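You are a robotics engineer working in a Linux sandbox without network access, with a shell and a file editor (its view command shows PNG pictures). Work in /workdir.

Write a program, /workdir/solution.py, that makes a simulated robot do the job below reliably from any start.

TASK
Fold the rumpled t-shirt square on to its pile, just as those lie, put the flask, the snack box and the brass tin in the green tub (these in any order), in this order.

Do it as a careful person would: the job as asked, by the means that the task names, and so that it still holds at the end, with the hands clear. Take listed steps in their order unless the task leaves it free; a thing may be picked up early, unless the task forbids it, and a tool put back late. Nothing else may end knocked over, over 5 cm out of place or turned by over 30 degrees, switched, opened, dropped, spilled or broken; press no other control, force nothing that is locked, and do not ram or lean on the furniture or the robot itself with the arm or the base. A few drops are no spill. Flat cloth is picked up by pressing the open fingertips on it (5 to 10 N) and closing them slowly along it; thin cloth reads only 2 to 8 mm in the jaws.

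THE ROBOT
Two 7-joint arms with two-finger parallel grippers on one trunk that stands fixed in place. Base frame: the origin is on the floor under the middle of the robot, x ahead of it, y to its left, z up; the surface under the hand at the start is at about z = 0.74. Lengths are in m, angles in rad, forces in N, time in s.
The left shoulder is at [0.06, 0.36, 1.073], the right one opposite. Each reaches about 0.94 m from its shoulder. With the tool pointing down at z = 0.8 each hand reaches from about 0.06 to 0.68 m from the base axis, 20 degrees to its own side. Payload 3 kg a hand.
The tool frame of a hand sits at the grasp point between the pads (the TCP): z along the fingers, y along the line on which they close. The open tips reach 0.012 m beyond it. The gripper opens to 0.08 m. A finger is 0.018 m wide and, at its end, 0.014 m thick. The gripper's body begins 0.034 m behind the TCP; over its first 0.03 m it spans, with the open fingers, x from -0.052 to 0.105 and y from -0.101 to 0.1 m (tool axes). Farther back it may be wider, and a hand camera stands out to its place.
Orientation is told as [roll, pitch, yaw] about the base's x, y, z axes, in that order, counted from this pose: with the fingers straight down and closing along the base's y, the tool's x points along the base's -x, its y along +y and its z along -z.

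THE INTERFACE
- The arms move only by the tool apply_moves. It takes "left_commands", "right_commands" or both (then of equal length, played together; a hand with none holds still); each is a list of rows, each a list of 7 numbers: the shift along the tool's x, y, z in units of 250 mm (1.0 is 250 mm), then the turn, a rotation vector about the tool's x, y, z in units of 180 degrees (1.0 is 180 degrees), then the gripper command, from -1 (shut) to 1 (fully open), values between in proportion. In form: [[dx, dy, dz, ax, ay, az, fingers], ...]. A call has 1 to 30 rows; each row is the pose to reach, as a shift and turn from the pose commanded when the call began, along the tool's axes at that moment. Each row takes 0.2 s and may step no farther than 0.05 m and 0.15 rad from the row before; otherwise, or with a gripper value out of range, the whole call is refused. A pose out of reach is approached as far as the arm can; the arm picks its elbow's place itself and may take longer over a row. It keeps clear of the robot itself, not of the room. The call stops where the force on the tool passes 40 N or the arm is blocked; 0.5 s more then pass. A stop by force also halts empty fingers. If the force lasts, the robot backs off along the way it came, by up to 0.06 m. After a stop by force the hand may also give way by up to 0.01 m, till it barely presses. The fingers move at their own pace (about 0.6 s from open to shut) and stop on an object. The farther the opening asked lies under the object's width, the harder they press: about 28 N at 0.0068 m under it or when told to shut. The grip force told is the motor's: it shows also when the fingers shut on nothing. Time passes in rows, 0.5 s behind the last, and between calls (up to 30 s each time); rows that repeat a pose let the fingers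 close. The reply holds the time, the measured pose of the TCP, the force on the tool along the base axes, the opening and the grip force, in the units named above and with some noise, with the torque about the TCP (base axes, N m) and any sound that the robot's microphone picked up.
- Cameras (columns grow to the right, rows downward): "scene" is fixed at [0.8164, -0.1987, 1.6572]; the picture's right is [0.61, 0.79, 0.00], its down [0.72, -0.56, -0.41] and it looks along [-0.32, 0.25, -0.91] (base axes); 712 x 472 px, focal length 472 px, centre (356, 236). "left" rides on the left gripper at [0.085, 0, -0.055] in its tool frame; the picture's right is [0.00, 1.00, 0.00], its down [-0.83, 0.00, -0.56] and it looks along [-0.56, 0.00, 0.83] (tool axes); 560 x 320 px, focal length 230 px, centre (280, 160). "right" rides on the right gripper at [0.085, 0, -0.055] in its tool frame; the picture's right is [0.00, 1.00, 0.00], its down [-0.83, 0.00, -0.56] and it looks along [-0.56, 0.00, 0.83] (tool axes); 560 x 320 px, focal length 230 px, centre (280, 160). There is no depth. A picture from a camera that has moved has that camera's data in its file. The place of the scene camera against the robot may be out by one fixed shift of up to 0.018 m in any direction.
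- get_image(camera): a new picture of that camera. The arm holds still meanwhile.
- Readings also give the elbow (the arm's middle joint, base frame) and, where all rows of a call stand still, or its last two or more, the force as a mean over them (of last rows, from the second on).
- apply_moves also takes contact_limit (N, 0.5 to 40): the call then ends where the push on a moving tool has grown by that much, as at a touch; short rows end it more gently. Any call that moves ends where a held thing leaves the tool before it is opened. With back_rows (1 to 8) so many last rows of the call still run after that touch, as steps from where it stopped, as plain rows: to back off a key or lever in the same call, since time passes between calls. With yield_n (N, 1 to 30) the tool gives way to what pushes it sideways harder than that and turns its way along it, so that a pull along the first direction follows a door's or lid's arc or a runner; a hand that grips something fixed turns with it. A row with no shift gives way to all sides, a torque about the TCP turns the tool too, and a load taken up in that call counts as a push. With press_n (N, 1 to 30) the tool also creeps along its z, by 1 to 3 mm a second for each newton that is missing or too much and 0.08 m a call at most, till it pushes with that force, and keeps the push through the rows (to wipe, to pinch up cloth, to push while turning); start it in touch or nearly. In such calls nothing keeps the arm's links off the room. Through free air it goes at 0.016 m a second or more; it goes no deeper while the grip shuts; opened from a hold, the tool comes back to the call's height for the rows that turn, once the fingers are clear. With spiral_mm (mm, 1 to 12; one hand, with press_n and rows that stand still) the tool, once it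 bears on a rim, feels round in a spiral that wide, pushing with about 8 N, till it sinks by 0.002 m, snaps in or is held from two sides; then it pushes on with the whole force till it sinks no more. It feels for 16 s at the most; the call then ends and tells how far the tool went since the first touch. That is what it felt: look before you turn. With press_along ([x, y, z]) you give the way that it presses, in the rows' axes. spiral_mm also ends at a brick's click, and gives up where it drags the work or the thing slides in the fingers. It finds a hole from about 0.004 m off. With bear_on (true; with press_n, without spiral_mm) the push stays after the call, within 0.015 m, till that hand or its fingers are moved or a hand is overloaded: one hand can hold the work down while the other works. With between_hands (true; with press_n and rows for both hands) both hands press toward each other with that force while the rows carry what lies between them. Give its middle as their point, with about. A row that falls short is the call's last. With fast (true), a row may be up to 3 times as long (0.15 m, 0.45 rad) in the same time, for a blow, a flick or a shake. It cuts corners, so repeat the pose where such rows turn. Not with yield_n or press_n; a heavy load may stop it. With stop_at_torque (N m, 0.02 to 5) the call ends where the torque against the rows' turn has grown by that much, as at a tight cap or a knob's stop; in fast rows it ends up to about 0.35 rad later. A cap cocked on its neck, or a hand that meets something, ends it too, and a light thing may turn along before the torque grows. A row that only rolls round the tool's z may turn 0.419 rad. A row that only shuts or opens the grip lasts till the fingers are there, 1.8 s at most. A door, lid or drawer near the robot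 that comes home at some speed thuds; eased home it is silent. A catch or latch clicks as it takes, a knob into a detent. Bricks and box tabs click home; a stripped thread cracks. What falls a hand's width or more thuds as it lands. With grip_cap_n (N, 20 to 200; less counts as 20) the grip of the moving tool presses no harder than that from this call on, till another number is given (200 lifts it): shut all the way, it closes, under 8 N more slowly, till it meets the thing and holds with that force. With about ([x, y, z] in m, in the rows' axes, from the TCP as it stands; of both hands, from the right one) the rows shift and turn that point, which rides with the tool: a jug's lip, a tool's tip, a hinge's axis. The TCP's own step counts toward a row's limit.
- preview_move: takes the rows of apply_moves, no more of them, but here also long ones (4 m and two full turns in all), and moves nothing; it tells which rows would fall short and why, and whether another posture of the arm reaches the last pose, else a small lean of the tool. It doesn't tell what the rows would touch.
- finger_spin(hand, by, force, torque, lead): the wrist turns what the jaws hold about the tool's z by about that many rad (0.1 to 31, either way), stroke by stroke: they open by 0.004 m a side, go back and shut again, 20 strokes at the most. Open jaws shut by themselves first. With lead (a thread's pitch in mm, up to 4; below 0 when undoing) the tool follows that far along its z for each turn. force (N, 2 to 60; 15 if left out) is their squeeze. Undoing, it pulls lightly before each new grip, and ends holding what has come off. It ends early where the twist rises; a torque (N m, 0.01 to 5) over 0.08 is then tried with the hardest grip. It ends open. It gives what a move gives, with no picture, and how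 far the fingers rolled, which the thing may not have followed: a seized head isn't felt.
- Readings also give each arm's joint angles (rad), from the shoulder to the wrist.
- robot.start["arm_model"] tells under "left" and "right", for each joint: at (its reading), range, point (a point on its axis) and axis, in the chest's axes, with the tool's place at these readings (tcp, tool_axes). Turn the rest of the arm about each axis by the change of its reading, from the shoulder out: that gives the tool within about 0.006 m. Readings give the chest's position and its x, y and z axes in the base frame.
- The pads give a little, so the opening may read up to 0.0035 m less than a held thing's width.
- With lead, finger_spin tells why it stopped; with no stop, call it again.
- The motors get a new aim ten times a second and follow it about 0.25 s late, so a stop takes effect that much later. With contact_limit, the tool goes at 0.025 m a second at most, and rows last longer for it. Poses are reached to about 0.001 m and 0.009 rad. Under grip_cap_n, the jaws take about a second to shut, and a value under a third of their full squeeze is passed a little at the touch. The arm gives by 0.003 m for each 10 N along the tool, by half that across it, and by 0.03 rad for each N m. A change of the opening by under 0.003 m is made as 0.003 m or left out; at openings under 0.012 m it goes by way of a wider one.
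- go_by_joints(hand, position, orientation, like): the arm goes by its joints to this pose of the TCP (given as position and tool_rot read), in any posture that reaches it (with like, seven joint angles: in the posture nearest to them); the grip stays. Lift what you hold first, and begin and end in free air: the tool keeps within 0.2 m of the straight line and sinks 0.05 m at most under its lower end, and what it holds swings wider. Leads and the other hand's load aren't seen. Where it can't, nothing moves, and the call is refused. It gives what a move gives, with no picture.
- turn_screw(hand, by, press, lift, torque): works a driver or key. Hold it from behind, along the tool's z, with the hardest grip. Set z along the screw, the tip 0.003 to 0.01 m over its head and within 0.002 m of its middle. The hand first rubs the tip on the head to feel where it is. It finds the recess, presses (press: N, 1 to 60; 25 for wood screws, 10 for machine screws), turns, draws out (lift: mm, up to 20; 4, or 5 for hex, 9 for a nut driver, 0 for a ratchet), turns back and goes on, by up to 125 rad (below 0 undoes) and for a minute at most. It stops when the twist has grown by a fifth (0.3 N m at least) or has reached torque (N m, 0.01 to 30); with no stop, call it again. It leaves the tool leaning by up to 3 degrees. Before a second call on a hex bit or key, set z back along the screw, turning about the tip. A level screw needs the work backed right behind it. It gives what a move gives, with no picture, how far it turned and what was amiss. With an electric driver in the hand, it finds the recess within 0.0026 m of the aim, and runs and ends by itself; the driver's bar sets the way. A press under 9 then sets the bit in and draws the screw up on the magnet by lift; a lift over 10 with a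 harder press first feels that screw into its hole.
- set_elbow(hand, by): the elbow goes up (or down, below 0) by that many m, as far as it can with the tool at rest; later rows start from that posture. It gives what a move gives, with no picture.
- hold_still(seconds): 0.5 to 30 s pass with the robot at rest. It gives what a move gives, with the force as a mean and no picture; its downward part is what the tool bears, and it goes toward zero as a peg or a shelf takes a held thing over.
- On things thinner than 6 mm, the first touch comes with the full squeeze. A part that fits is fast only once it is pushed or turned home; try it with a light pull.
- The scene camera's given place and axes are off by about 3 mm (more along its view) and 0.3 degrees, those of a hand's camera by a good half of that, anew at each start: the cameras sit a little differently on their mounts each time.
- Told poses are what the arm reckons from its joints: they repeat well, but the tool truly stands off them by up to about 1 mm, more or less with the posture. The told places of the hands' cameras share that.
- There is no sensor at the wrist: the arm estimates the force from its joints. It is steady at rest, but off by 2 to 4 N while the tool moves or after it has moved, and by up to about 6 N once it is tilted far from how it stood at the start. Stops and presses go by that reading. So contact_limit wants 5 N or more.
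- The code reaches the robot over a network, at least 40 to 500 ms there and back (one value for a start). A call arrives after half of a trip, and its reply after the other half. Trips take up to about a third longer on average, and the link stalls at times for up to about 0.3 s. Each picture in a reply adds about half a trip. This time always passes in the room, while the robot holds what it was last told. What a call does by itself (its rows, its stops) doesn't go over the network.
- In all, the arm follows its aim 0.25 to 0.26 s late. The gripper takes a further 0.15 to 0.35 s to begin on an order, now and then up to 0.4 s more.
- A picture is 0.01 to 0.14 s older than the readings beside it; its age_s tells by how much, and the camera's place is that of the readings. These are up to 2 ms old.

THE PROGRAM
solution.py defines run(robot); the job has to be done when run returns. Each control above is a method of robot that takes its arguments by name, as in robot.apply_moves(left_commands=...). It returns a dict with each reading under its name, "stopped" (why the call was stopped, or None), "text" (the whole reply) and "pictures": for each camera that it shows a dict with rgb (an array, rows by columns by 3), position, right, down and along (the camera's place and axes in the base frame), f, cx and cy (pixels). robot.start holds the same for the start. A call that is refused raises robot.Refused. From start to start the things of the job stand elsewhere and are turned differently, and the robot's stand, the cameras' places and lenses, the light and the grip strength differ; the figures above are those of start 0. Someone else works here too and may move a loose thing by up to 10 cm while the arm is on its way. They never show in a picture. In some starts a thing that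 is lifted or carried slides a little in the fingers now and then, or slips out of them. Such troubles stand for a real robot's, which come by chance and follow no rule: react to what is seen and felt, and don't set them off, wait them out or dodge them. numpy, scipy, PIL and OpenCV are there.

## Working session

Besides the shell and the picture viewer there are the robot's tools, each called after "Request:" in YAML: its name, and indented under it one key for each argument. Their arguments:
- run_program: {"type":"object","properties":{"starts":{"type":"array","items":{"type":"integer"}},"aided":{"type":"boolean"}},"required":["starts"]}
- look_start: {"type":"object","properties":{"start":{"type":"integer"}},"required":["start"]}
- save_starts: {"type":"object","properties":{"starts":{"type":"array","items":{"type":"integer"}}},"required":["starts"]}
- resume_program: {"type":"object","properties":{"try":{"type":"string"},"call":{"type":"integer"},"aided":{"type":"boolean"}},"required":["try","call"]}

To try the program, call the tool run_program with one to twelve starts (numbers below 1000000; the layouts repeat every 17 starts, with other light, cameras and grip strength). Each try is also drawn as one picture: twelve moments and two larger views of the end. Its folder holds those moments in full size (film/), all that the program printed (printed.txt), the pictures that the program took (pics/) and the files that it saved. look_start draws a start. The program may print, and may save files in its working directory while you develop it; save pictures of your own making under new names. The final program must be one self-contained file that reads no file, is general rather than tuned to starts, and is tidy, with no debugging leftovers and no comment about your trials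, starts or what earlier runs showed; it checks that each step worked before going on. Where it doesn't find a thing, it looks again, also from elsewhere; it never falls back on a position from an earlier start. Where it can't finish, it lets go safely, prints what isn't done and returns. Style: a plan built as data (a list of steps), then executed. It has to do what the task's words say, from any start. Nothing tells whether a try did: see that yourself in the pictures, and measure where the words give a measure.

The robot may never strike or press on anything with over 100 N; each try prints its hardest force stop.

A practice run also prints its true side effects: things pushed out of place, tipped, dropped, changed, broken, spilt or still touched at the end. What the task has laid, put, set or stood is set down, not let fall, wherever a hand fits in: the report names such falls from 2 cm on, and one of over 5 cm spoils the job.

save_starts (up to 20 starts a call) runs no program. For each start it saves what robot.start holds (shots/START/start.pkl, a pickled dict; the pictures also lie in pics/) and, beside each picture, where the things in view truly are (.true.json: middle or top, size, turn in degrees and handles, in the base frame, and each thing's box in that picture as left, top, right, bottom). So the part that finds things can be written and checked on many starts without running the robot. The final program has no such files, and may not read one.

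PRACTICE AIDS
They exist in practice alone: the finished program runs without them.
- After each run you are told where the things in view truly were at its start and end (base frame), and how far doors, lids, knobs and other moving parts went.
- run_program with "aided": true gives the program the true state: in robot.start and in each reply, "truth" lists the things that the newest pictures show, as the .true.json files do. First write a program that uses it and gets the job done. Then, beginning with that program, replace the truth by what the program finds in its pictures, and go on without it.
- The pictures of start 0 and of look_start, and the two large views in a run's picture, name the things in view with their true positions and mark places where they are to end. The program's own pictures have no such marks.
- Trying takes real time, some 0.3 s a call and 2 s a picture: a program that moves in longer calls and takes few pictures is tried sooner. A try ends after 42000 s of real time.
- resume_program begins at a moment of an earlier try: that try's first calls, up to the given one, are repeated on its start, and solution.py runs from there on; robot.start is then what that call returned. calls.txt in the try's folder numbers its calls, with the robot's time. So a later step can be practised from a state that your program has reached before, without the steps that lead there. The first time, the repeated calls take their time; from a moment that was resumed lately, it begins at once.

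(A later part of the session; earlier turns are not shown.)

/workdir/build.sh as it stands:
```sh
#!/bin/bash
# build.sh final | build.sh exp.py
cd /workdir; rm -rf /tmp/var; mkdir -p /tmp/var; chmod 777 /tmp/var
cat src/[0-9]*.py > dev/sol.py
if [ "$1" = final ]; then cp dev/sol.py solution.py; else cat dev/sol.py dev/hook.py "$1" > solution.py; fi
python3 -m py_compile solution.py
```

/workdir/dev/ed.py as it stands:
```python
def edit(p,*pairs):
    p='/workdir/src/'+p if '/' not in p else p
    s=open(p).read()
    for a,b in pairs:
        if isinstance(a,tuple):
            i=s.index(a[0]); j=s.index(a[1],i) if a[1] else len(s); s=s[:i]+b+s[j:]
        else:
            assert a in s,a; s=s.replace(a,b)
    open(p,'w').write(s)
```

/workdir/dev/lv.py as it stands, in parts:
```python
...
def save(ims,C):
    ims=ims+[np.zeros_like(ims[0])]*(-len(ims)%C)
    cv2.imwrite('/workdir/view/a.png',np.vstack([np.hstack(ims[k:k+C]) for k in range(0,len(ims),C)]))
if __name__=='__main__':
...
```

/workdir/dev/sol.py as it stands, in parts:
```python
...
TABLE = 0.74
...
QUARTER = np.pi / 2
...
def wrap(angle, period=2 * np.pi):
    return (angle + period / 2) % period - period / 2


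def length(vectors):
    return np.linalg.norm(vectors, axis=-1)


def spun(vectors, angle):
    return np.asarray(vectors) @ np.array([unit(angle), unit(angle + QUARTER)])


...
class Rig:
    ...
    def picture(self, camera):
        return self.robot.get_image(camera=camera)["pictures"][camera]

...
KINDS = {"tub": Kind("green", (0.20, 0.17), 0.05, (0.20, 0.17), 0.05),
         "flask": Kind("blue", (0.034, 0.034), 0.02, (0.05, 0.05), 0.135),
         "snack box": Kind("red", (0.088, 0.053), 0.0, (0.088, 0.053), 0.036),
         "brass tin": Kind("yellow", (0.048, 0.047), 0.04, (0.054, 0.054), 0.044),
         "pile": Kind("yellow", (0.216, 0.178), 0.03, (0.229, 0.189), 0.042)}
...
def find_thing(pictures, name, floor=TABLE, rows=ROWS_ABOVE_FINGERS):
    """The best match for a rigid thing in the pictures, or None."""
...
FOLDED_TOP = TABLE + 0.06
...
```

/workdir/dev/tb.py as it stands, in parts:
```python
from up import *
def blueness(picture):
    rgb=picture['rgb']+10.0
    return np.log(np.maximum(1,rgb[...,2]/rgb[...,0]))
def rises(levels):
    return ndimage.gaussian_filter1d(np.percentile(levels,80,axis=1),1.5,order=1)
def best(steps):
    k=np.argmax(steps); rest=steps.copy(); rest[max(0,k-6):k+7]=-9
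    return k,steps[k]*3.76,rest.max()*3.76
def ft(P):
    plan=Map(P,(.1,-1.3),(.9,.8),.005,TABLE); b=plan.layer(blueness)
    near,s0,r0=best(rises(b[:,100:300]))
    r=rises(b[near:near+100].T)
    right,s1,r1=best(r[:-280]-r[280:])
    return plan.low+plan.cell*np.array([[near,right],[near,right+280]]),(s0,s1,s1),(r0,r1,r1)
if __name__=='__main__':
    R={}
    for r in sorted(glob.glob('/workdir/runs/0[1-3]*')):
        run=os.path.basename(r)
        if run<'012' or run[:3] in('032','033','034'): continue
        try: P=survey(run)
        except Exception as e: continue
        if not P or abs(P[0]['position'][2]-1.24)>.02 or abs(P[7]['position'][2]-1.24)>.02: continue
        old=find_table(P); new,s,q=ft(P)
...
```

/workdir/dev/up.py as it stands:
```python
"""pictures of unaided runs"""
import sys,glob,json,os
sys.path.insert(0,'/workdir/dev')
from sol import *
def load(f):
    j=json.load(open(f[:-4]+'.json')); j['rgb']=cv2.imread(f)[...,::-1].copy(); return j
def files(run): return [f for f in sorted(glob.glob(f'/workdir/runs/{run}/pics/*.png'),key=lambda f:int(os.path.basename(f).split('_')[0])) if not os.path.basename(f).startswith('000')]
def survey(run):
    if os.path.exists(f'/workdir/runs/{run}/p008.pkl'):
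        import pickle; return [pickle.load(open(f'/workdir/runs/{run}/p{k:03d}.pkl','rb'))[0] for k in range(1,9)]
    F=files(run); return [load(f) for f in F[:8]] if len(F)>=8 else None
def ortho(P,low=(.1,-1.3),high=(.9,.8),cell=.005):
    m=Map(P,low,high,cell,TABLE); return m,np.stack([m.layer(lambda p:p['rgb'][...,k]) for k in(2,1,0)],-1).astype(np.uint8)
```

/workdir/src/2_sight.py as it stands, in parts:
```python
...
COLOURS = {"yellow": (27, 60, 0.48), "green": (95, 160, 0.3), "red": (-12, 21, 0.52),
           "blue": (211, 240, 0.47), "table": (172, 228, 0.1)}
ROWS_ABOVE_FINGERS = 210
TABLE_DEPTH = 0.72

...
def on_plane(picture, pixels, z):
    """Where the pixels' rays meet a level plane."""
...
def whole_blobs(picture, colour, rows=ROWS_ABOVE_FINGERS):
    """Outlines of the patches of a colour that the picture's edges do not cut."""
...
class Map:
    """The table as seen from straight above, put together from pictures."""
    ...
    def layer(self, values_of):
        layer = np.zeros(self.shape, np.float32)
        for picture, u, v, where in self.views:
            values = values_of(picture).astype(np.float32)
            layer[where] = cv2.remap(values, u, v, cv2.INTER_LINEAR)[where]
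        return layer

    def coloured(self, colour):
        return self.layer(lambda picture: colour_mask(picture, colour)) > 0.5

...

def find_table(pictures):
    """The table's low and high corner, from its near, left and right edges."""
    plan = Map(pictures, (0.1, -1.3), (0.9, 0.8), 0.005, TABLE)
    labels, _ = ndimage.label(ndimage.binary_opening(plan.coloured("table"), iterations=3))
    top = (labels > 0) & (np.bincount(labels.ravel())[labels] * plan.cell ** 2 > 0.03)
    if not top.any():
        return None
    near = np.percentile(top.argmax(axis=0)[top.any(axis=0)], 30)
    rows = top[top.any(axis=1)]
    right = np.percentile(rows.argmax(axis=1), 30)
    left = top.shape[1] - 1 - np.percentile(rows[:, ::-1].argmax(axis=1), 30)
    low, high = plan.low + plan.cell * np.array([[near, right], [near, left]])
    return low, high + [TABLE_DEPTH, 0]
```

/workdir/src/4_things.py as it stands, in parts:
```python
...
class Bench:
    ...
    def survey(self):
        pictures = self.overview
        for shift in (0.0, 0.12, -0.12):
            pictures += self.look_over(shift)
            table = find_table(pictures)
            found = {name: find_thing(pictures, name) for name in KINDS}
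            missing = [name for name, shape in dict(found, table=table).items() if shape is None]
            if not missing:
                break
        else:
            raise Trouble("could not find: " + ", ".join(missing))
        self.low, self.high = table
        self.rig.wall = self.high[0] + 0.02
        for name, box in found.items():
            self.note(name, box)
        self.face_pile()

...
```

```bash
cd /workdir && python3 - <<'E'
import sys; sys.path.insert(0,'dev')
from ed import edit
edit('2_sight.py',(('def find_table(pictures):',None),'''def blueness(picture):
    rgb = picture["rgb"] + 10.0
    return np.log(np.maximum(1, rgb[..., 2] / rgb[..., 0]))


def find_table(pictures):
    """The table's low and high corner, from the steps in colour at its edges, or None."""
    def rises(lines):
        return ndimage.gaussian_filter1d(np.percentile(lines, 80, axis=1), 1.5, order=1)

    plan = Map(pictures, (0.1, -1.3), (0.9, 0.8), 0.005, TABLE)
    blue, width = plan.layer(blueness), round(TABLE_SIDES[1] / plan.cell)
    ahead = rises(blue[:, 100:300])
    near = np.argmax(ahead)
    across = rises(blue[near:near + 100].T)
    right = np.argmax(across[:-width] - across[width:])
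    if min(ahead[near], across[right], -across[right + width]) < 0.01:
        return None
    corner = plan.low + plan.cell * np.array([near, right])
    return corner + 0.004, corner + TABLE_SIDES - 0.004
'''),('TABLE_DEPTH = 0.72','TABLE_SIDES = (0.72, 1.4)'),('''"blue": (211, 240, 0.47), "table": (172, 228, 0.1)}''','''"blue": (211, 240, 0.47)}'''))
edit('4_things.py',('self.rig.wall = self.high[0] + 0.02','self.rig.wall = self.high[0] + 0.028'))
E
grep -n '"table"\|TABLE_DEPTH' src/*.py; ./build.sh final; cd dev; python3 tb.py | cut -c1-110; cat > uv.py <<'E'
"""uv.py RUN: the folded shirt on the pile, from the last picture from right above it, and from the check"""
from up import *
import re
ims=[]
for r in sorted(glob.glob(f'/workdir/runs/{sys.argv[1]}*')):
    run=os.path.basename(r); F=files(run); got=[]
    for f in F:
        j=json.load(open(f[:-4]+'.json'))
        if not(1.15<j['position'][2]<1.175): continue
        p=load(f); O=[on_plane(p,o,FOLDED_TOP) for o in whole_blobs(p,'yellow')]
        O=[o for o in O if .03<cv2.contourArea(o.astype(np.float32))<.06 and length(o.mean(0)-p['position'][:2])<.12]
        if O: got.append((p,(O[0].min(0)+O[0].max(0))/2,f))
    fold=[g for g in got if g[1][1]>-.3][-1:]; last=got[-1:]
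    for p,c,f in fold+last:
        m=Map([p],c-.15,c+.15,.00115,FOLDED_TOP); im=np.stack([m.layer(lambda p:p['rgb'][...,k]) for k in(2,1,0)],-1)
        im=np.clip(im*205/np.percentile(im[m.coloured('yellow')][:,2],90),0,255).astype(np.uint8)[::-1,::-1].copy()
        cv2.putText(im,run[9:]+' '+os.path.basename(f)[:-4],(2,11),0,.4,(255,255,255)); ims.append(im[:260,:260])
C=6; ims+=[np.zeros_like(ims[0])]*(-len(ims)%C)
cv2.imwrite('/workdir/view/a.png',np.vstack([np.hstack(ims[k:k+C]) for k in range(0,len(ims),C)]))
E
python3 uv.py 035
```

```text
0 10 old [ 0.454 -0.999  0.393] [0.01 0.01 0.01] new [ 0.45  -1.002  0.397] [0.01 0.01 0.01] step [0.16 0.33 0
1 9 old [ 0.404 -0.946  0.446] [0.005 0.005 0.005] new [ 0.4  -0.95  0.45] [0.005 0.005 0.005] step [0.24 0.49
2 5 old [ 0.254 -0.996  0.396] [0.005 0.005 0.005] new [ 0.25 -1.    0.4 ] [0.005 0.005 0.005] step [0.17 0.41
3 6 old [ 0.304 -0.946  0.446] [0.005 0.005 0.005] new [ 0.3  -0.95  0.45] [0.005 0.005 0.005] step [0.22 0.48
4 8 old [ 0.454 -0.896  0.496] [0.005 0.005 0.005] new [ 0.45 -0.9   0.5 ] [0.005 0.005 0.005] step [0.18 0.4 
5 11 old [ 0.254 -0.896  0.496] [0.005 0.005 0.005] new [ 0.25 -0.9   0.5 ] [0.005 0.005 0.005] step [0.18 0.3
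6 5 old [ 0.304 -1.046  0.346] [0.005 0.005 0.005] new [ 0.3  -1.05  0.35] [0.005 0.005 0.005] step [0.25 0.45
7 6 old [ 0.204 -1.046  0.346] [0.005 0.    0.   ] new [ 0.2  -1.05  0.35] [0.005 0.    0.   ] step [0.16 0.33
8 5 old [ 0.204 -0.946  0.446] [0.005 0.01  0.01 ] new [ 0.2  -0.95  0.45] [0.005 0.01  0.01 ] step [0.19 0.41
9 9 old [ 0.254 -1.096  0.296] [0.005 0.005 0.005] new [ 0.25 -1.1   0.3 ] [0.005 0.005 0.005] step [0.21 0.42
10 5 old [ 0.304 -0.996  0.396] [0.    0.005 0.005] new [ 0.3 -1.   0.4] [0.    0.005 0.005] step [0.19 0.4  0
11 6 old [ 0.354 -1.049  0.343] [0.01  0.005 0.005] new [ 0.35  -1.053  0.348] [0.01  0.005 0.005] step [0.17 
12 6 old [ 0.254 -1.046  0.346] [0.005 0.    0.   ] new [ 0.25 -1.05  0.35] [0.005 0.    0.   ] step [0.17 0.2
13 5 old [ 0.254 -0.946  0.446] [0.005 0.005 0.005] new [ 0.25 -0.95  0.45] [0.005 0.005 0.005] step [0.22 0.4
14 4 old [ 0.304 -0.946  0.446] [0.005 0.005 0.005] new [ 0.3  -0.95  0.45] [0.005 0.005 0.005] step [0.16 0.3
15 5 old [ 0.254 -1.096  0.296] [0.005 0.005 0.005] new [ 0.25 -1.1   0.3 ] [0.005 0.005 0.005] step [0.21 0.3
16 6 old [ 0.354 -0.899  0.493] [0.    0.005 0.005] new [ 0.35  -0.903  0.497] [0.    0.005 0.005] step [0.17 
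```

View /workdir/view/a.png

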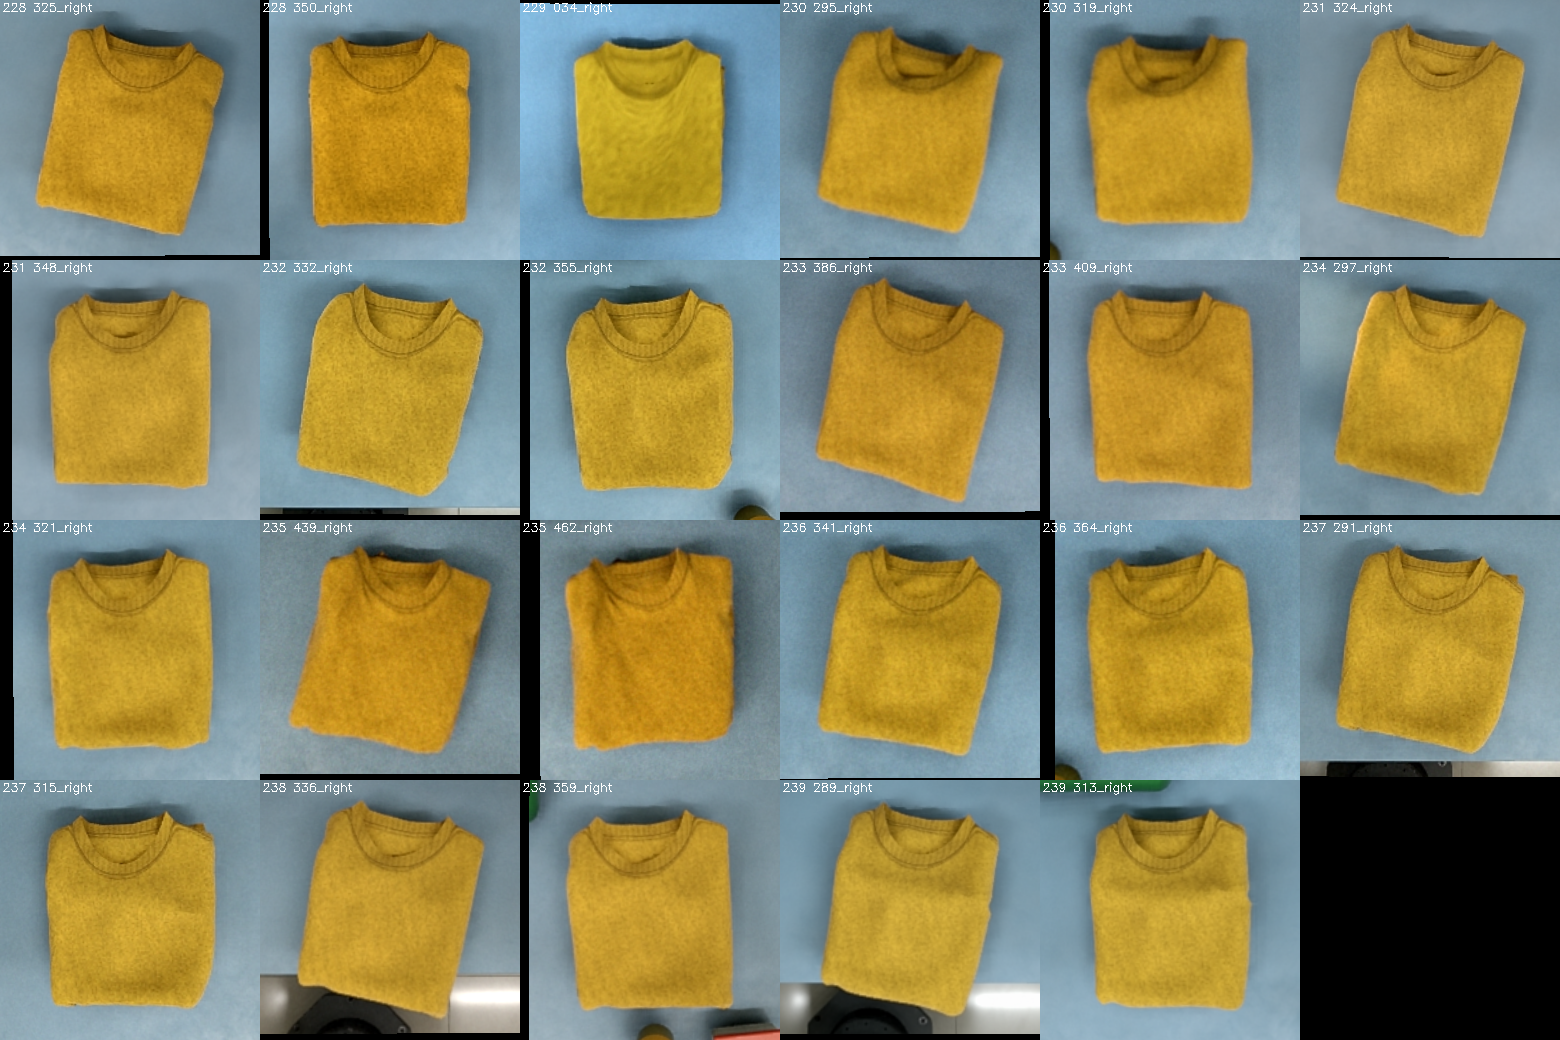

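```bash
cd /workdir/dev && cat > cast.py <<'E'
from up import *
import collections
runs=[]
for r in sorted(glob.glob('/workdir/runs/0[1-3]*')):
    run=os.path.basename(r)
    if run<'019' or run[:3] in('032','033','034'): continue
    try: P=survey(run)
    except Exception: continue
    if P and abs(P[0]['position'][2]-1.24)<.02 and abs(P[7]['position'][2]-1.24)<.02: runs.append((run,P))
print(len(runs))
C=[]
for run,P in runs:
    for p in (P[1],P[5]):
        v=p['rgb'][:200].reshape(-1,3).astype(float); v=v[v[:,2]>1.2*v[:,0]]
        m=np.median(v,0); C.append([np.log(m[2]/m[0]),np.log(m[1]/np.sqrt(m[0]*m[2])),m[2]])
C=np.array(C); print('table b/r, g, level: mean',C.mean(0).round(3),'sd',C.std(0).round(3),'min',C.min(0).round(3),'max',C.max(0).round(3))
mean=C.mean(0); C=C.reshape(-1,2,3)
for db,dg in ((0,0),(.14,0),(-.14,0),(.2,0),(-.2,0),(0,.06),(0,-.06)):
    bad=collections.Counter()
    for (run,P),c in list(zip(runs,C))[::2]:
        Q=[]
        for k,p in enumerate(P):
            b,g,_=mean+[db,dg,0]-c[k//4]
            Q.append(dict(p,rgb=np.clip(p['rgb']*np.exp([-b/2,g,b/2]),0,255).astype(np.uint8)))
        for n in KINDS:
            a,b=find_thing(P,n),find_thing(Q,n)
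            if a is not None and (b is None or length(a.centre-b.centre)>.02): bad[n+(' none' if b is None else ' off')]+=1
        a,b=find_table(P),find_table(Q)
        if b is None or length(a[0]-b[0])>.012: bad['table']+=1
    print(db,dg,dict(bad))
E
time python3 cast.py
```

```text
97
table b/r, g, level: mean [3.17000e-01 5.50000e-02 1.26753e+02] sd [ 0.069  0.026 19.889] min [1.91e-01 1.30e-02 4.80e+01] max [  0.575   0.348 202.   ]
0 0 {'pile none': 1, 'table': 1}
0.14 0 {'pile none': 1, 'table': 1}
-0.14 0 {'pile none': 1, 'table': 1}
0.2 0 {'pile none': 1}
-0.2 0 {'table': 4, 'pile none': 1}
0 0.06 {'pile none': 1, 'table': 1}
0 -0.06 {'pile none': 1, 'table': 1}
real	1m18.882s
user	1m22.743s
sys	0m9.721s
```

```bash
cd /workdir/dev && cat > cast2.py <<'E'
exec(open('cast.py').read().split("for db,dg in")[0])
import sol
ref={run:find_table(P) for run,P in runs}
print([ (r,c.round(2).tolist()) for (r,_),c in zip(runs,C) if c[:,1].max()>.15])
for floor in (1,.9,.8):
  def bl(p):
    rgb=p['rgb']+10.0; return np.log(np.maximum(1,rgb[...,2]/rgb[...,0]/floor))
  sol.blueness=bl
  for dr,dl in ((-.2,-.2),(.25,.25),(-.2,.2),(.2,-.2),(0,0)):
    bad=collections.Counter()
    for (run,P),c in zip(runs,C):
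        if c[:,1].max()>.15: continue
        Q=[]
        for k,p in enumerate(P):
            b=mean[0]+(dr,dl)[k//4]-c[k//4][0]
            Q.append(dict(p,rgb=np.clip(p['rgb']*np.exp([-b/2,0,b/2]),0,255).astype(np.uint8)))
        a,b=ref[run],find_table(Q)
        if b is None: bad['none']+=1
        elif length(a[0]-b[0])>.012: bad['off %s'%(b[0]-a[0]).round(2)]+=1
    print(floor,dr,dl,dict(bad))
E
time python3 cast2.py
```

```text
97
table b/r, g, level: mean [3.17000e-01 5.50000e-02 1.26753e+02] sd [ 0.069  0.026 19.889] min [1.91e-01 1.30e-02 4.80e+01] max [  0.575   0.348 202.   ]
[('026_start164', [[0.58, 0.35, 48.0], [0.24, 0.05, 102.0]])]
1 -0.2 -0.2 {'off [0.34 0.  ]': 2, 'none': 4, 'off [ 0.34 -0.01]': 1}
1 0.25 0.25 {}
1 -0.2 0.2 {'none': 1}
1 0.2 -0.2 {'off [0.27 0.  ]': 1, 'none': 2, 'off [ 0.32 -0.01]': 1, 'off [ 0.27 -0.01]': 1}
1 0 0 {}
0.9 -0.2 -0.2 {}
0.9 0.25 0.25 {}
0.9 -0.2 0.2 {}
0.9 0.2 -0.2 {'off [0.27 0.  ]': 1, 'off [ 0.32 -0.01]': 1, 'off [ 0.27 -0.01]': 1}
0.9 0 0 {}
0.8 -0.2 -0.2 {'off [-0.04  0.  ]': 7}
0.8 0.25 0.25 {}
0.8 -0.2 0.2 {'off [-0.06  0.  ]': 3, 'off [-0.02  0.  ]': 1, 'off [-0.07  0.  ]': 1, 'off [-0.22  0.  ]': 1, 'off [-0.12  0.  ]': 1}
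0.8 0.2 -0.2 {'off [0.27 0.  ]': 2, 'off [ 0.32 -0.01]': 1}
0.8 0 0 {}
real	0m59.762s
user	0m52.238s
sys	0m7.653s
```

```bash
cd /workdir && python3 - <<'E'
import sys; sys.path.insert(0,'dev')
from ed import edit
edit('2_sight.py',('np.log(np.maximum(1, rgb[..., 2] / rgb[..., 0]))','np.log(np.maximum(1, 1.1 * rgb[..., 2] / rgb[..., 0]))'))
E
./build.sh final; cd dev; python3 tb.py | cut -c1-60; awk 'length>100' ../solution.py
```

```text
0 10 old [ 0.452 -0.999  0.393] [0.005 0.01  0.01 ] new [ 0.
1 9 old [ 0.404 -0.946  0.446] [0.    0.005 0.005] new [ 0.4
2 5 old [ 0.254 -0.996  0.396] [0.005 0.005 0.005] new [ 0.2
3 6 old [ 0.304 -0.946  0.446] [0.005 0.005 0.005] new [ 0.3
4 8 old [ 0.454 -0.896  0.496] [0.005 0.005 0.005] new [ 0.4
5 11 old [ 0.249 -0.896  0.496] [0.005 0.005 0.005] new [ 0.
6 5 old [ 0.299 -1.046  0.346] [0.005 0.005 0.005] new [ 0.3
7 6 old [ 0.204 -1.046  0.346] [0.005 0.    0.   ] new [ 0.2
8 5 old [ 0.204 -0.946  0.446] [0.005 0.01  0.01 ] new [ 0.2
9 9 old [ 0.254 -1.096  0.296] [0.005 0.005 0.005] new [ 0.2
10 5 old [ 0.304 -0.996  0.396] [0.    0.005 0.005] new [ 0.
11 6 old [ 0.354 -1.046  0.346] [0.01  0.005 0.005] new [ 0.
12 6 old [ 0.254 -1.046  0.346] [0.005 0.    0.   ] new [ 0.
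13 5 old [ 0.254 -0.946  0.446] [0.005 0.005 0.005] new [ 0.
14 4 old [ 0.304 -0.946  0.446] [0.005 0.005 0.005] new [ 0.
15 5 old [ 0.254 -1.096  0.296] [0.005 0.005 0.005] new [ 0.
16 6 old [ 0.354 -0.896  0.496] [0.005 0.005 0.005] new [ 0.
```

Request:
run_program:
  starts: [240,241,242,243,244,245,246,247,248,249,250,251]

```text
start 240: the program ran to its end; ended at 1008 s after 408 calls; force stops 0; side effects: none; picture: runs/036_start240/film.png
truly, at the start (base frame, m): yellow t-shirt middle [0.476, -0.342, 0.766], its own corners (two of the hem, then the upper outer ends) [[0.493, -0.35, 0.741], [0.464, -0.289, 0.741], [0.445, -0.252, 0.745], [0.535, -0.421, 0.741]], the middle of its top edge [0.486, -0.227, 0.741], 24% lying open; flask middle [0.313, 0.033, 0.807], turned -108.0 degrees; school basket top [0.509, -0.042, 0.745], turned 68.0 degrees; snack box middle [0.309, -0.107, 0.758], turned 75.0 degrees; brass tin middle [0.814, -0.009, 0.762], turned 2.0 degrees; folded yellow t-shirt middle [0.491, -0.655, 0.771], turned -89.0 degrees; folded yellow t-shirt middle [0.49, -0.663, 0.75], turned -91.0 degrees; green tub middle [0.509, -0.042, 0.765], turned 68.0 degrees
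truly, at the end (base frame, m): yellow t-shirt middle [0.485, -0.656, 0.796], its own corners (two of the hem, then the upper outer ends) [[0.579, -0.628, 0.783], [0.571, -0.662, 0.783], [0.508, -0.613, 0.789], [0.504, -0.705, 0.796]], the middle of its top edge [0.594, -0.649, 0.784], 26% lying open; flask middle [0.569, -0.033, 0.812], turned 175.0 degrees; school basket top [0.513, -0.045, 0.745], turned 69.0 degrees; snack box middle [0.488, -0.006, 0.763], turned 158.0 degrees; brass tin middle [0.526, -0.102, 0.767], turned -91.0 degrees; green tub middle [0.513, -0.045, 0.765], turned 69.0 degrees; folded yellow t-shirt middle [0.492, -0.651, 0.771], turned -89.0 degrees; folded yellow t-shirt middle [0.493, -0.654, 0.75], turned -91.0 degrees

start 241: the program ran to its end; ended at 882 s after 386 calls; force stops 0; side effects: none; picture: runs/036_start241/film.png
truly, at the start (base frame, m): yellow t-shirt middle [0.62, -0.268, 0.766], its own corners (two of the hem, then the upper outer ends) [[0.638, -0.271, 0.741], [0.592, -0.222, 0.741], [0.563, -0.192, 0.745], [0.701, -0.325, 0.741]], the middle of its top edge [0.594, -0.156, 0.741], 24% lying open; flask middle [0.406, 0.26, 0.807], turned 123.0 degrees; school basket top [0.557, 0.04, 0.745], turned -177.0 degrees; snack box middle [0.401, 0.111, 0.758], turned 69.0 degrees; brass tin middle [0.749, -0.051, 0.762], turned -110.0 degrees; green tub middle [0.557, 0.04, 0.765], turned -177.0 degrees
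truly, at the end (base frame, m): flask middle [0.598, -0.007, 0.812], turned 137.0 degrees; school basket top [0.558, 0.04, 0.745], turned -177.0 degrees; snack box middle [0.585, 0.077, 0.763], turned 92.0 degrees; brass tin middle [0.514, 0.005, 0.767], turned -119.0 degrees; green tub middle [0.558, 0.04, 0.765], turned -177.0 degrees

start 242: the program ran to its end; ended at 1282 s after 458 calls; force stops 0; side effects: none; picture: runs/036_start242/film.png
truly, at the start (base frame, m): yellow t-shirt middle [0.66, -0.171, 0.766], its own corners (two of the hem, then the upper outer ends) [[0.675, -0.182, 0.741], [0.66, -0.117, 0.741], [0.65, -0.076, 0.745], [0.7, -0.261, 0.741]], the middle of its top edge [0.695, -0.061, 0.741], 24% lying open; flask middle [0.504, 0.239, 0.807], turned -168.0 degrees; school basket top [0.721, 0.122, 0.745], turned 68.0 degrees; snack box middle [0.529, -0.001, 0.758], turned -23.0 degrees; brass tin middle [0.896, 0.083, 0.762], turned 16.0 degrees; green tub middle [0.721, 0.122, 0.765], turned 68.0 degrees; folded yellow t-shirt middle [0.691, -0.555, 0.771], turned -89.0 degrees
truly, at the end (base frame, m): yellow t-shirt middle [0.678, -0.551, 0.794], its own corners (two of the hem, then the upper outer ends) [[0.773, -0.536, 0.783], [0.768, -0.573, 0.783], [0.699, -0.504, 0.783], [0.706, -0.573, 0.799]], the middle of its top edge [0.792, -0.543, 0.783], 28% lying open; flask middle [0.783, 0.133, 0.812], turned -167.0 degrees; school basket top [0.722, 0.121, 0.745], turned 69.0 degrees; snack box middle [0.7, 0.153, 0.763], turned -22.0 degrees; brass tin middle [0.738, 0.07, 0.767], turned 91.0 degrees; folded yellow t-shirt middle [0.689, -0.55, 0.771], turned -89.0 degrees; folded yellow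 t-shirt middle [0.691, -0.554, 0.75], turned -92.0 degrees; green tub middle [0.722, 0.121, 0.765], turned 69.0 degrees

start 243: the program ran to its end; ended at 850 s after 373 calls; force stops 0; side effects: none; picture: runs/036_start243/film.png
truly, at the start (base frame, m): yellow t-shirt middle [0.497, -0.245, 0.766], its own corners (two of the hem, then the upper outer ends) [[0.515, -0.251, 0.741], [0.479, -0.194, 0.741], [0.456, -0.159, 0.745], [0.565, -0.317, 0.741]], the middle of its top edge [0.493, -0.13, 0.741], 24% lying open; flask middle [0.333, 0.144, 0.807], turned 19.0 degrees; school basket top [0.487, 0.232, 0.745], turned 4.0 degrees; snack box middle [0.389, -0.044, 0.758], turned -123.0 degrees; brass tin middle [0.733, -0.047, 0.762], turned -88.0 degrees; green tub middle [0.487, 0.232, 0.765], turned 4.0 degrees; folded yellow t-shirt middle [0.491, -0.555, 0.771], turned -89.0 degrees; folded yellow t-shirt middle [0.49, -0.563, 0.75], turned -91.0 degrees
truly, at the end (base frame, m): yellow t-shirt middle [0.485, -0.553, 0.796], its own corners (two of the hem, then the upper outer ends) [[0.564, -0.536, 0.783], [0.572, -0.574, 0.783], [0.508, -0.506, 0.784], [0.508, -0.569, 0.794]], the middle of its top edge [0.592, -0.55, 0.787], 27% lying open; flask middle [0.533, 0.181, 0.812], turned 23.0 degrees; school basket top [0.49, 0.229, 0.745], turned 4.0 degrees; snack box middle [0.517, 0.265, 0.763], turned -86.0 degrees; brass tin middle [0.447, 0.19, 0.767], turned -74.0 degrees; green tub middle [0.49, 0.229, 0.765], turned 4.0 degrees; folded yellow t-shirt middle [0.492, -0.548, 0.771], turned -90.0 degrees; folded yellow t-shirt middle [0.494, -0.553, 0.75], turned -92.0 degrees

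start 244: the program ran to its end; ended at 961 s after 393 calls; force stops 0; side effects: none; picture: runs/036_start244/film.png
truly, at the start (base frame, m): yellow t-shirt middle [0.496, -0.408, 0.766], its own corners (two of the hem, then the upper outer ends) [[0.513, -0.417, 0.741], [0.486, -0.355, 0.741], [0.469, -0.317, 0.745], [0.553, -0.489, 0.741]], the middle of its top edge [0.51, -0.294, 0.741], 24% lying open; flask middle [0.439, 0.141, 0.807], turned 67.0 degrees; school basket top [0.547, -0.109, 0.745], turned -69.0 degrees; snack box middle [0.546, 0.118, 0.758], turned 142.0 degrees; brass tin middle [0.836, -0.016, 0.762], turned 65.0 degrees; green tub middle [0.547, -0.109, 0.765], turned -69.0 degrees
truly, at the end (base frame, m): yellow t-shirt middle [0.529, -0.701, 0.795], its own corners (two of the hem, then the upper outer ends) [[0.598, -0.694, 0.783], [0.621, -0.742, 0.783], [0.552, -0.665, 0.783], [0.561, -0.742, 0.79]], the middle of its top edge [0.642, -0.694, 0.783], 27% lying open; flask middle [0.584, -0.06, 0.812], turned 63.0 degrees; school basket top [0.548, -0.112, 0.745], turned -69.0 degrees; snack box middle [0.504, -0.095, 0.763], turned -160.0 degrees; brass tin middle [0.598, -0.142, 0.767], turned -11.0 degrees; green tub middle [0.548, -0.112, 0.765], turned -69.0 degrees; folded yellow t-shirt middle [0.532, -0.698, 0.771], turned -91.0 degrees

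start 245: the program ran to its end; ended at 898 s after 369 calls; force stops 0; side effects: none; picture: runs/036_start245/film.png
truly, at the start (base frame, m): yellow t-shirt middle [0.443, -0.406, 0.766], its own corners (two of the hem, then the upper outer ends) [[0.461, -0.411, 0.741], [0.422, -0.357, 0.741], [0.397, -0.323, 0.745], [0.515, -0.474, 0.741]], the middle of its top edge [0.432, -0.292, 0.741], 24% lying open; flask middle [0.398, 0.18, 0.807], turned 69.0 degrees; school basket top [0.431, 0.002, 0.745], turned 168.0 degrees; snack box middle [0.313, -0.227, 0.758], turned -90.0 degrees; brass tin middle [0.65, -0.011, 0.762], turned 97.0 degrees; green tub middle [0.431, 0.002, 0.765], turned 168.0 degrees; folded yellow t-shirt middle [0.441, -0.705, 0.771], turned -89.0 degrees
truly, at the end (base frame, m): yellow t-shirt middle [0.437, -0.704, 0.796], its own corners (two of the hem, then the upper outer ends) [[0.531, -0.695, 0.783], [0.525, -0.732, 0.783], [0.455, -0.668, 0.783], [0.471, -0.719, 0.803]], the middle of its top edge [0.544, -0.698, 0.785], 27% lying open; flask middle [0.41, 0.057, 0.812], turned 63.0 degrees; school basket top [0.433, 0.003, 0.745], turned 168.0 degrees; snack box middle [0.402, -0.028, 0.763], turned -102.0 degrees; brass tin middle [0.482, 0.026, 0.767], turned 113.0 degrees; green tub middle [0.433, 0.003, 0.765], turned 168.0 degrees; folded yellow t-shirt middle [0.445, -0.698, 0.771], turned -90.0 degrees

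start 246: the program ran to its end; ended at 926 s after 427 calls; force stops 0; side effects: none; picture: runs/036_start246/film.png
truly, at the start (base frame, m): yellow t-shirt middle [0.41, -0.21, 0.766], its own corners (two of the hem, then the upper outer ends) [[0.427, -0.218, 0.741], [0.398, -0.158, 0.741], [0.38, -0.12, 0.745], [0.469, -0.289, 0.741]], the middle of its top edge [0.42, -0.095, 0.741], 24% lying open; flask middle [0.569, -0.049, 0.807], turned -75.0 degrees; school basket top [0.495, 0.155, 0.745], turned 8.0 degrees; snack box middle [0.292, -0.015, 0.758], turned 82.0 degrees; brass tin middle [0.656, -0.074, 0.762], turned 96.0 degrees; green tub middle [0.495, 0.155, 0.765], turned 8.0 degrees; folded yellow t-shirt middle [0.441, -0.605, 0.771], turned -89.0 degrees; folded yellow t-shirt middle [0.44, -0.613, 0.75], turned -91.0 degrees
truly, at the end (base frame, m): flask middle [0.537, 0.102, 0.812], turned -61.0 degrees; school basket top [0.497, 0.146, 0.745], turned 8.0 degrees; snack box middle [0.519, 0.184, 0.763], turned 97.0 degrees; brass tin middle [0.458, 0.105, 0.767], turned 92.0 degrees; green tub middle [0.497, 0.146, 0.765], turned 8.0 degrees; folded yellow t-shirt middle [0.438, -0.597, 0.771], turned -90.0 degrees; folded yellow t-shirt middle [0.439, -0.602, 0.75], turned -92.0 degrees

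start 247: the program ran to its end; ended at 1053 s after 445 calls; force stops 0; side effects: none; picture: runs/036_start247/film.png
truly, at the start (base frame, m): yellow t-shirt middle [0.547, -0.424, 0.766], its own corners (two of the hem, then the upper outer ends) [[0.564, -0.432, 0.741], [0.535, -0.371, 0.741], [0.516, -0.334, 0.745], [0.607, -0.503, 0.741]], the middle of its top edge [0.556, -0.309, 0.741], 24% lying open; flask middle [0.546, -0.174, 0.807], turned -6.0 degrees; school basket top [0.416, 0.075, 0.745], turned 171.0 degrees; snack box middle [0.347, -0.253, 0.758], turned 57.0 degrees; brass tin middle [0.644, -0.095, 0.762], turned 102.0 degrees; green tub middle [0.416, 0.075, 0.765], turned 171.0 degrees; folded yellow t-shirt middle [0.491, -0.755, 0.771], turned -89.0 degrees; folded yellow t-shirt middle [0.49, -0.763, 0.75], turned -91.0 degrees
truly, at the end (base frame, m): flask middle [0.392, 0.131, 0.812], turned -12.0 degrees; school basket top [0.417, 0.075, 0.745], turned 170.0 degrees; snack box middle [0.385, 0.045, 0.763], turned 80.0 degrees; brass tin middle [0.468, 0.101, 0.767], turned 10.0 degrees

start 248: the program ran to its end; ended at 941 s after 389 calls; force stops 0; side effects: none; picture: runs/036_start248/film.png
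truly, at the start (base frame, m): yellow t-shirt middle [0.582, -0.363, 0.766], its own corners (two of the hem, then the upper outer ends) [[0.6, -0.369, 0.741], [0.563, -0.313, 0.741], [0.54, -0.277, 0.745], [0.651, -0.434, 0.741]], the middle of its top edge [0.577, -0.248, 0.741], 24% lying open; flask middle [0.431, 0.264, 0.807], turned -178.0 degrees; school basket top [0.584, -0.006, 0.745], turned 21.0 degrees; snack box middle [0.375, -0.066, 0.758], turned -18.0 degrees; brass tin middle [0.862, -0.049, 0.762], turned 168.0 degrees; green tub middle [0.584, -0.006, 0.765], turned 21.0 degrees; folded yellow t-shirt middle [0.541, -0.655, 0.771], turned -89.0 degrees
truly, at the end (base frame, m): yellow t-shirt middle [0.533, -0.649, 0.795], its own corners (two of the hem, then the upper outer ends) [[0.62, -0.62, 0.783], [0.604, -0.659, 0.783], [0.544, -0.615, 0.782], [0.571, -0.668, 0.798]], the middle of its top edge [0.647, -0.647, 0.783], 27% lying open; flask middle [0.636, -0.04, 0.812], turned 180.0 degrees; school basket top [0.585, -0.005, 0.745], turned 21.0 degrees; snack box middle [0.6, 0.039, 0.763], turned -70.0 degrees; brass tin middle [0.552, -0.054, 0.767], turned 100.0 degrees; green tub middle [0.585, -0.005, 0.765], turned 21.0 degrees

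start 249: the program ran to its end; ended at 1008 s after 431 calls; force stops 0; side effects: none; picture: runs/036_start249/film.png
truly, at the start (base frame, m): yellow t-shirt middle [0.653, -0.319, 0.766], its own corners (two of the hem, then the upper outer ends) [[0.672, -0.319, 0.741], [0.621, -0.276, 0.741], [0.589, -0.249, 0.745], [0.739, -0.367, 0.741]], the middle of its top edge [0.616, -0.21, 0.741], 24% lying open; flask middle [0.412, -0.135, 0.807], turned 118.0 degrees; school basket top [0.604, 0.049, 0.745], turned -84.0 degrees; snack box middle [0.416, -0.008, 0.758], turned 171.0 degrees; brass tin middle [0.834, -0.154, 0.762], turned -19.0 degrees; green tub middle [0.604, 0.049, 0.765], turned -84.0 degrees
truly, at the end (base frame, m): yellow t-shirt middle [0.585, -0.699, 0.797], its own corners (two of the hem, then the upper outer ends) [[0.667, -0.703, 0.783], [0.673, -0.729, 0.783], [0.606, -0.653, 0.783], [0.597, -0.732, 0.79]], the middle of its top edge [0.693, -0.696, 0.787], 26% lying open; flask middle [0.649, 0.087, 0.812], turned 151.0 degrees; school basket top [0.604, 0.047, 0.745], turned -85.0 degrees; snack box middle [0.564, 0.073, 0.763], turned -174.0 degrees; brass tin middle [0.642, 0.003, 0.767], turned 9.0 degrees; green tub middle [0.604, 0.047, 0.765], turned -85.0 degrees

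start 250: the program ran to its end; ended at 946 s after 380 calls; force stops 0; side effects: none; picture: runs/036_start250/film.png
truly, at the start (base frame, m): yellow t-shirt middle [0.482, -0.397, 0.766], its own corners (two of the hem, then the upper outer ends) [[0.498, -0.408, 0.741], [0.478, -0.344, 0.741], [0.465, -0.304, 0.745], [0.53, -0.484, 0.741]], the middle of its top edge [0.509, -0.285, 0.741], 24% lying open; flask middle [0.326, -0.249, 0.807], turned 26.0 degrees; school basket top [0.435, 0.178, 0.745], turned 36.0 degrees; snack box middle [0.544, -0.064, 0.758], turned 108.0 degrees; brass tin middle [0.364, -0.154, 0.762], turned 177.0 degrees; green tub middle [0.435, 0.178, 0.765], turned 36.0 degrees; folded yellow t-shirt middle [0.491, -0.705, 0.771], turned -89.0 degrees; folded yellow t-shirt middle [0.49, -0.713, 0.75], turned -91.0 degrees
truly, at the end (base frame, m): yellow t-shirt middle [0.483, -0.698, 0.796], its own corners (two of the hem, then the upper outer ends) [[0.56, -0.676, 0.786], [0.575, -0.712, 0.783], [0.505, -0.649, 0.783], [0.505, -0.719, 0.795]], the middle of its top edge [0.591, -0.693, 0.786], 26% lying open; flask middle [0.497, 0.153, 0.812], turned 64.0 degrees; school basket top [0.439, 0.173, 0.745], turned 36.0 degrees; snack box middle [0.441, 0.219, 0.763], turned 126.0 degrees; brass tin middle [0.422, 0.118, 0.767], turned -176.0 degrees; green tub middle [0.439, 0.173, 0.765], turned 36.0 degrees; folded yellow t-shirt middle [0.484, -0.697, 0.771], turned -90.0 degrees

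start 251: the program ran to its end; ended at 831 s after 371 calls; force stops 0; side effects: none; picture: runs/036_start251/film.png
truly, at the start (base frame, m): yellow t-shirt middle [0.545, -0.273, 0.766], its own corners (two of the hem, then the upper outer ends) [[0.559, -0.285, 0.741], [0.548, -0.219, 0.741], [0.541, -0.178, 0.745], [0.58, -0.365, 0.741]], the middle of its top edge [0.586, -0.165, 0.741], 24% lying open; flask middle [0.521, -0.096, 0.807], turned -171.0 degrees; school basket top [0.504, 0.211, 0.745], turned -28.0 degrees; snack box middle [0.35, -0.061, 0.758], turned 126.0 degrees; brass tin middle [0.695, 0.068, 0.762], turned -139.0 degrees; green tub middle [0.504, 0.211, 0.765], turned -28.0 degrees
truly, at the end (base frame, m): yellow t-shirt middle [0.48, -0.602, 0.797], its own corners (two of the hem, then the upper outer ends) [[0.56, -0.586, 0.783], [0.565, -0.613, 0.783], [0.511, -0.554, 0.784], [0.493, -0.621, 0.795]], the middle of its top edge [0.59, -0.593, 0.787], 27% lying open; flask middle [0.501, 0.267, 0.812], turned -170.0 degrees; school basket top [0.506, 0.207, 0.745], turned -28.0 degrees; snack box middle [0.47, 0.188, 0.763], turned 63.0 degrees; brass tin middle [0.56, 0.217, 0.767], turned -138.0 degrees; green tub middle [0.506, 0.207, 0.765], turned -28.0 degrees; folded yellow t-shirt middle [0.483, -0.599, 0.771], turned -90.0 degrees; folded yellow t-shirt middle [0.484, -0.603, 0.75], turned -92.0 degrees
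```

```bash
cd /workdir/dev && cat ../runs/036_start2*/printed.txt; cmp ../solution.py ../runs/036_start240/solution.py && echo same; python3 uv.py 036
```

```text
same
```

View /workdir/view/a.png

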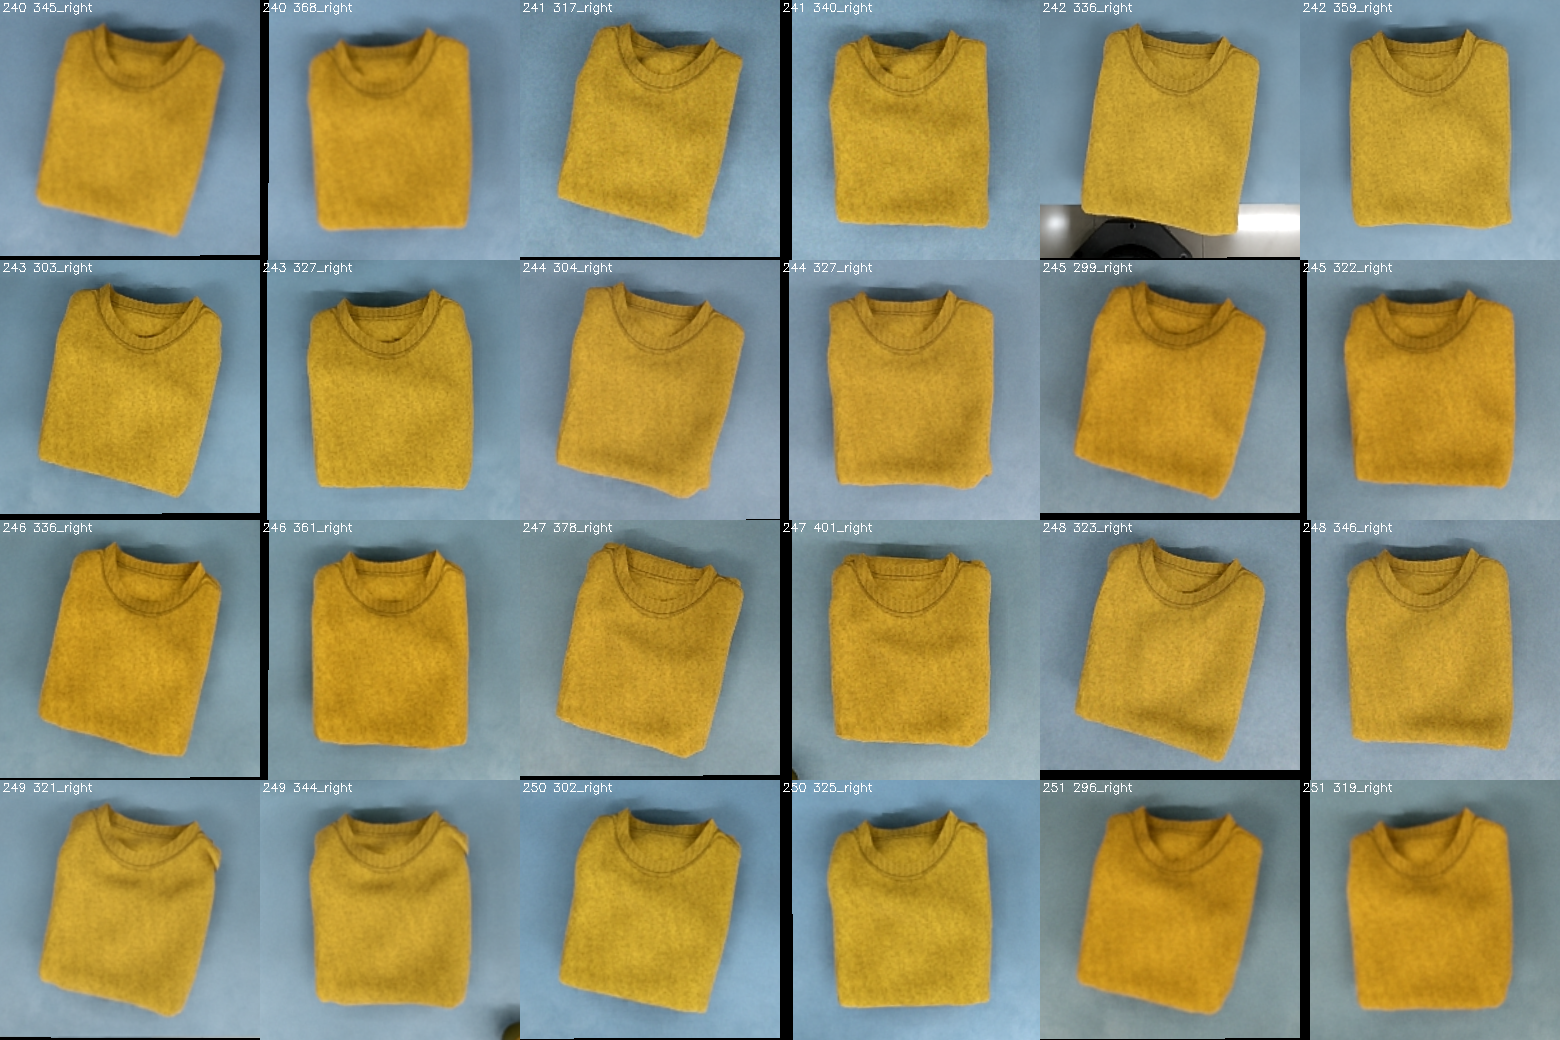

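```bash
cd /workdir/dev && cat > um.py <<'E'
"""um.py RUN: size of the folded shirt's outline and its place against the bare pile's first place; carries per thing"""
from up import *
for r in sorted(glob.glob(f'/workdir/runs/{sys.argv[1]}*')):
    run=os.path.basename(r); F=files(run); got=[]; bare=[]; small=[]
    for f in F:
        j=json.load(open(f[:-4]+'.json')); z=j['position'][2]
        if 1.13<z<1.175:
            p=load(f)
            if z<1.15:
                b=find_thing([p],'pile')
                if b is not None and length(b.centre-p['position'][:2])<.15: bare.append(b)
                continue
            O=[on_plane(p,o,FOLDED_TOP) for o in whole_blobs(p,'yellow')]
            O=[o for o in O if .03<cv2.contourArea(o.astype(np.float32))<.06 and length(o.mean(0)-p['position'][:2])<.12]
            if O: got.append((p,O[0]))
    if len(got)<2: print(run,'no fold'); continue
    p,o=got[-1]; home=bare[0]; at=[b for b in bare if b.centre[1]>-.3][-1]
    p0,o0=[g for g in got if g[1].mean(0)[1]>-.3][-1]
    q=spun(o0-at.centre,-at.heading); half=np.array(KINDS['pile'].sides)/2
    c,s,a=cv2.minAreaRect(o.astype(np.float32))
    print(run[9:],'size cm',np.round(100*np.sort(s)[::-1],1),'edges past the pile cm',np.round(100*np.r_[q.max(0)-half,-q.min(0)-half],1),'from first place cm %.1f'%(100*length(np.array(c)-home.centre)),'turn deg %.0f'%np.degrees(wrap(np.radians(a)-home.heading,QUARTER)))
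E
python3 um.py 036; python3 - <<'E'
import cv2,numpy as np
ims=[cv2.imread(f'/workdir/runs/036_start{n}/film.png')[600:] for n in (241,246,247)]
cv2.imwrite('/workdir/view/a.png',np.vstack(ims))
E
```

```text
240 size cm [22.5 18.3] edges past the pile cm [ 0.5 -0.5 -0.9  0. ] from first place cm 0.3 turn deg 1
241 size cm [22.3 17.9] edges past the pile cm [ 0.4  0.2 -1.1 -1. ] from first place cm 1.2 turn deg 0
242 size cm [22.4 18.2] edges past the pile cm [ 0.  -0.3 -0.3 -0.4] from first place cm 0.6 turn deg -1
243 size cm [22.7 18.7] edges past the pile cm [ 0.4 -0.2 -0.7  0. ] from first place cm 0.4 turn deg 1
244 size cm [22.3 18.7] edges past the pile cm [ 0.2  0.  -0.9 -0.1] from first place cm 0.6 turn deg -1
245 size cm [22.4 19.4] edges past the pile cm [-0.3  0.1 -0.2  0.4] from first place cm 0.5 turn deg -1
246 size cm [22.5 17.8] edges past the pile cm [ 0.2 -0.5 -0.6 -0.6] from first place cm 0.7 turn deg -1
247 size cm [22.  18.2] edges past the pile cm [-0.4 -0.1 -0.4 -0.4] from first place cm 1.1 turn deg -2
248 size cm [22.7 18.8] edges past the pile cm [-0.3 -0.1  0.4 -0. ] from first place cm 0.9 turn deg -0
249 size cm [22.2 18.1] edges past the pile cm [-0.1 -0.  -0.6 -0.6] from first place cm 0.9 turn deg -1
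250 size cm [21.9 18.3] edges past the pile cm [ 0.3  0.  -1.1 -0.5] from first place cm 1.2 turn deg 3
251 size cm [22.7 18.7] edges past the pile cm [ 0.9 -0.1 -0.9 -0.1] from first place cm 0.7 turn deg 1
```

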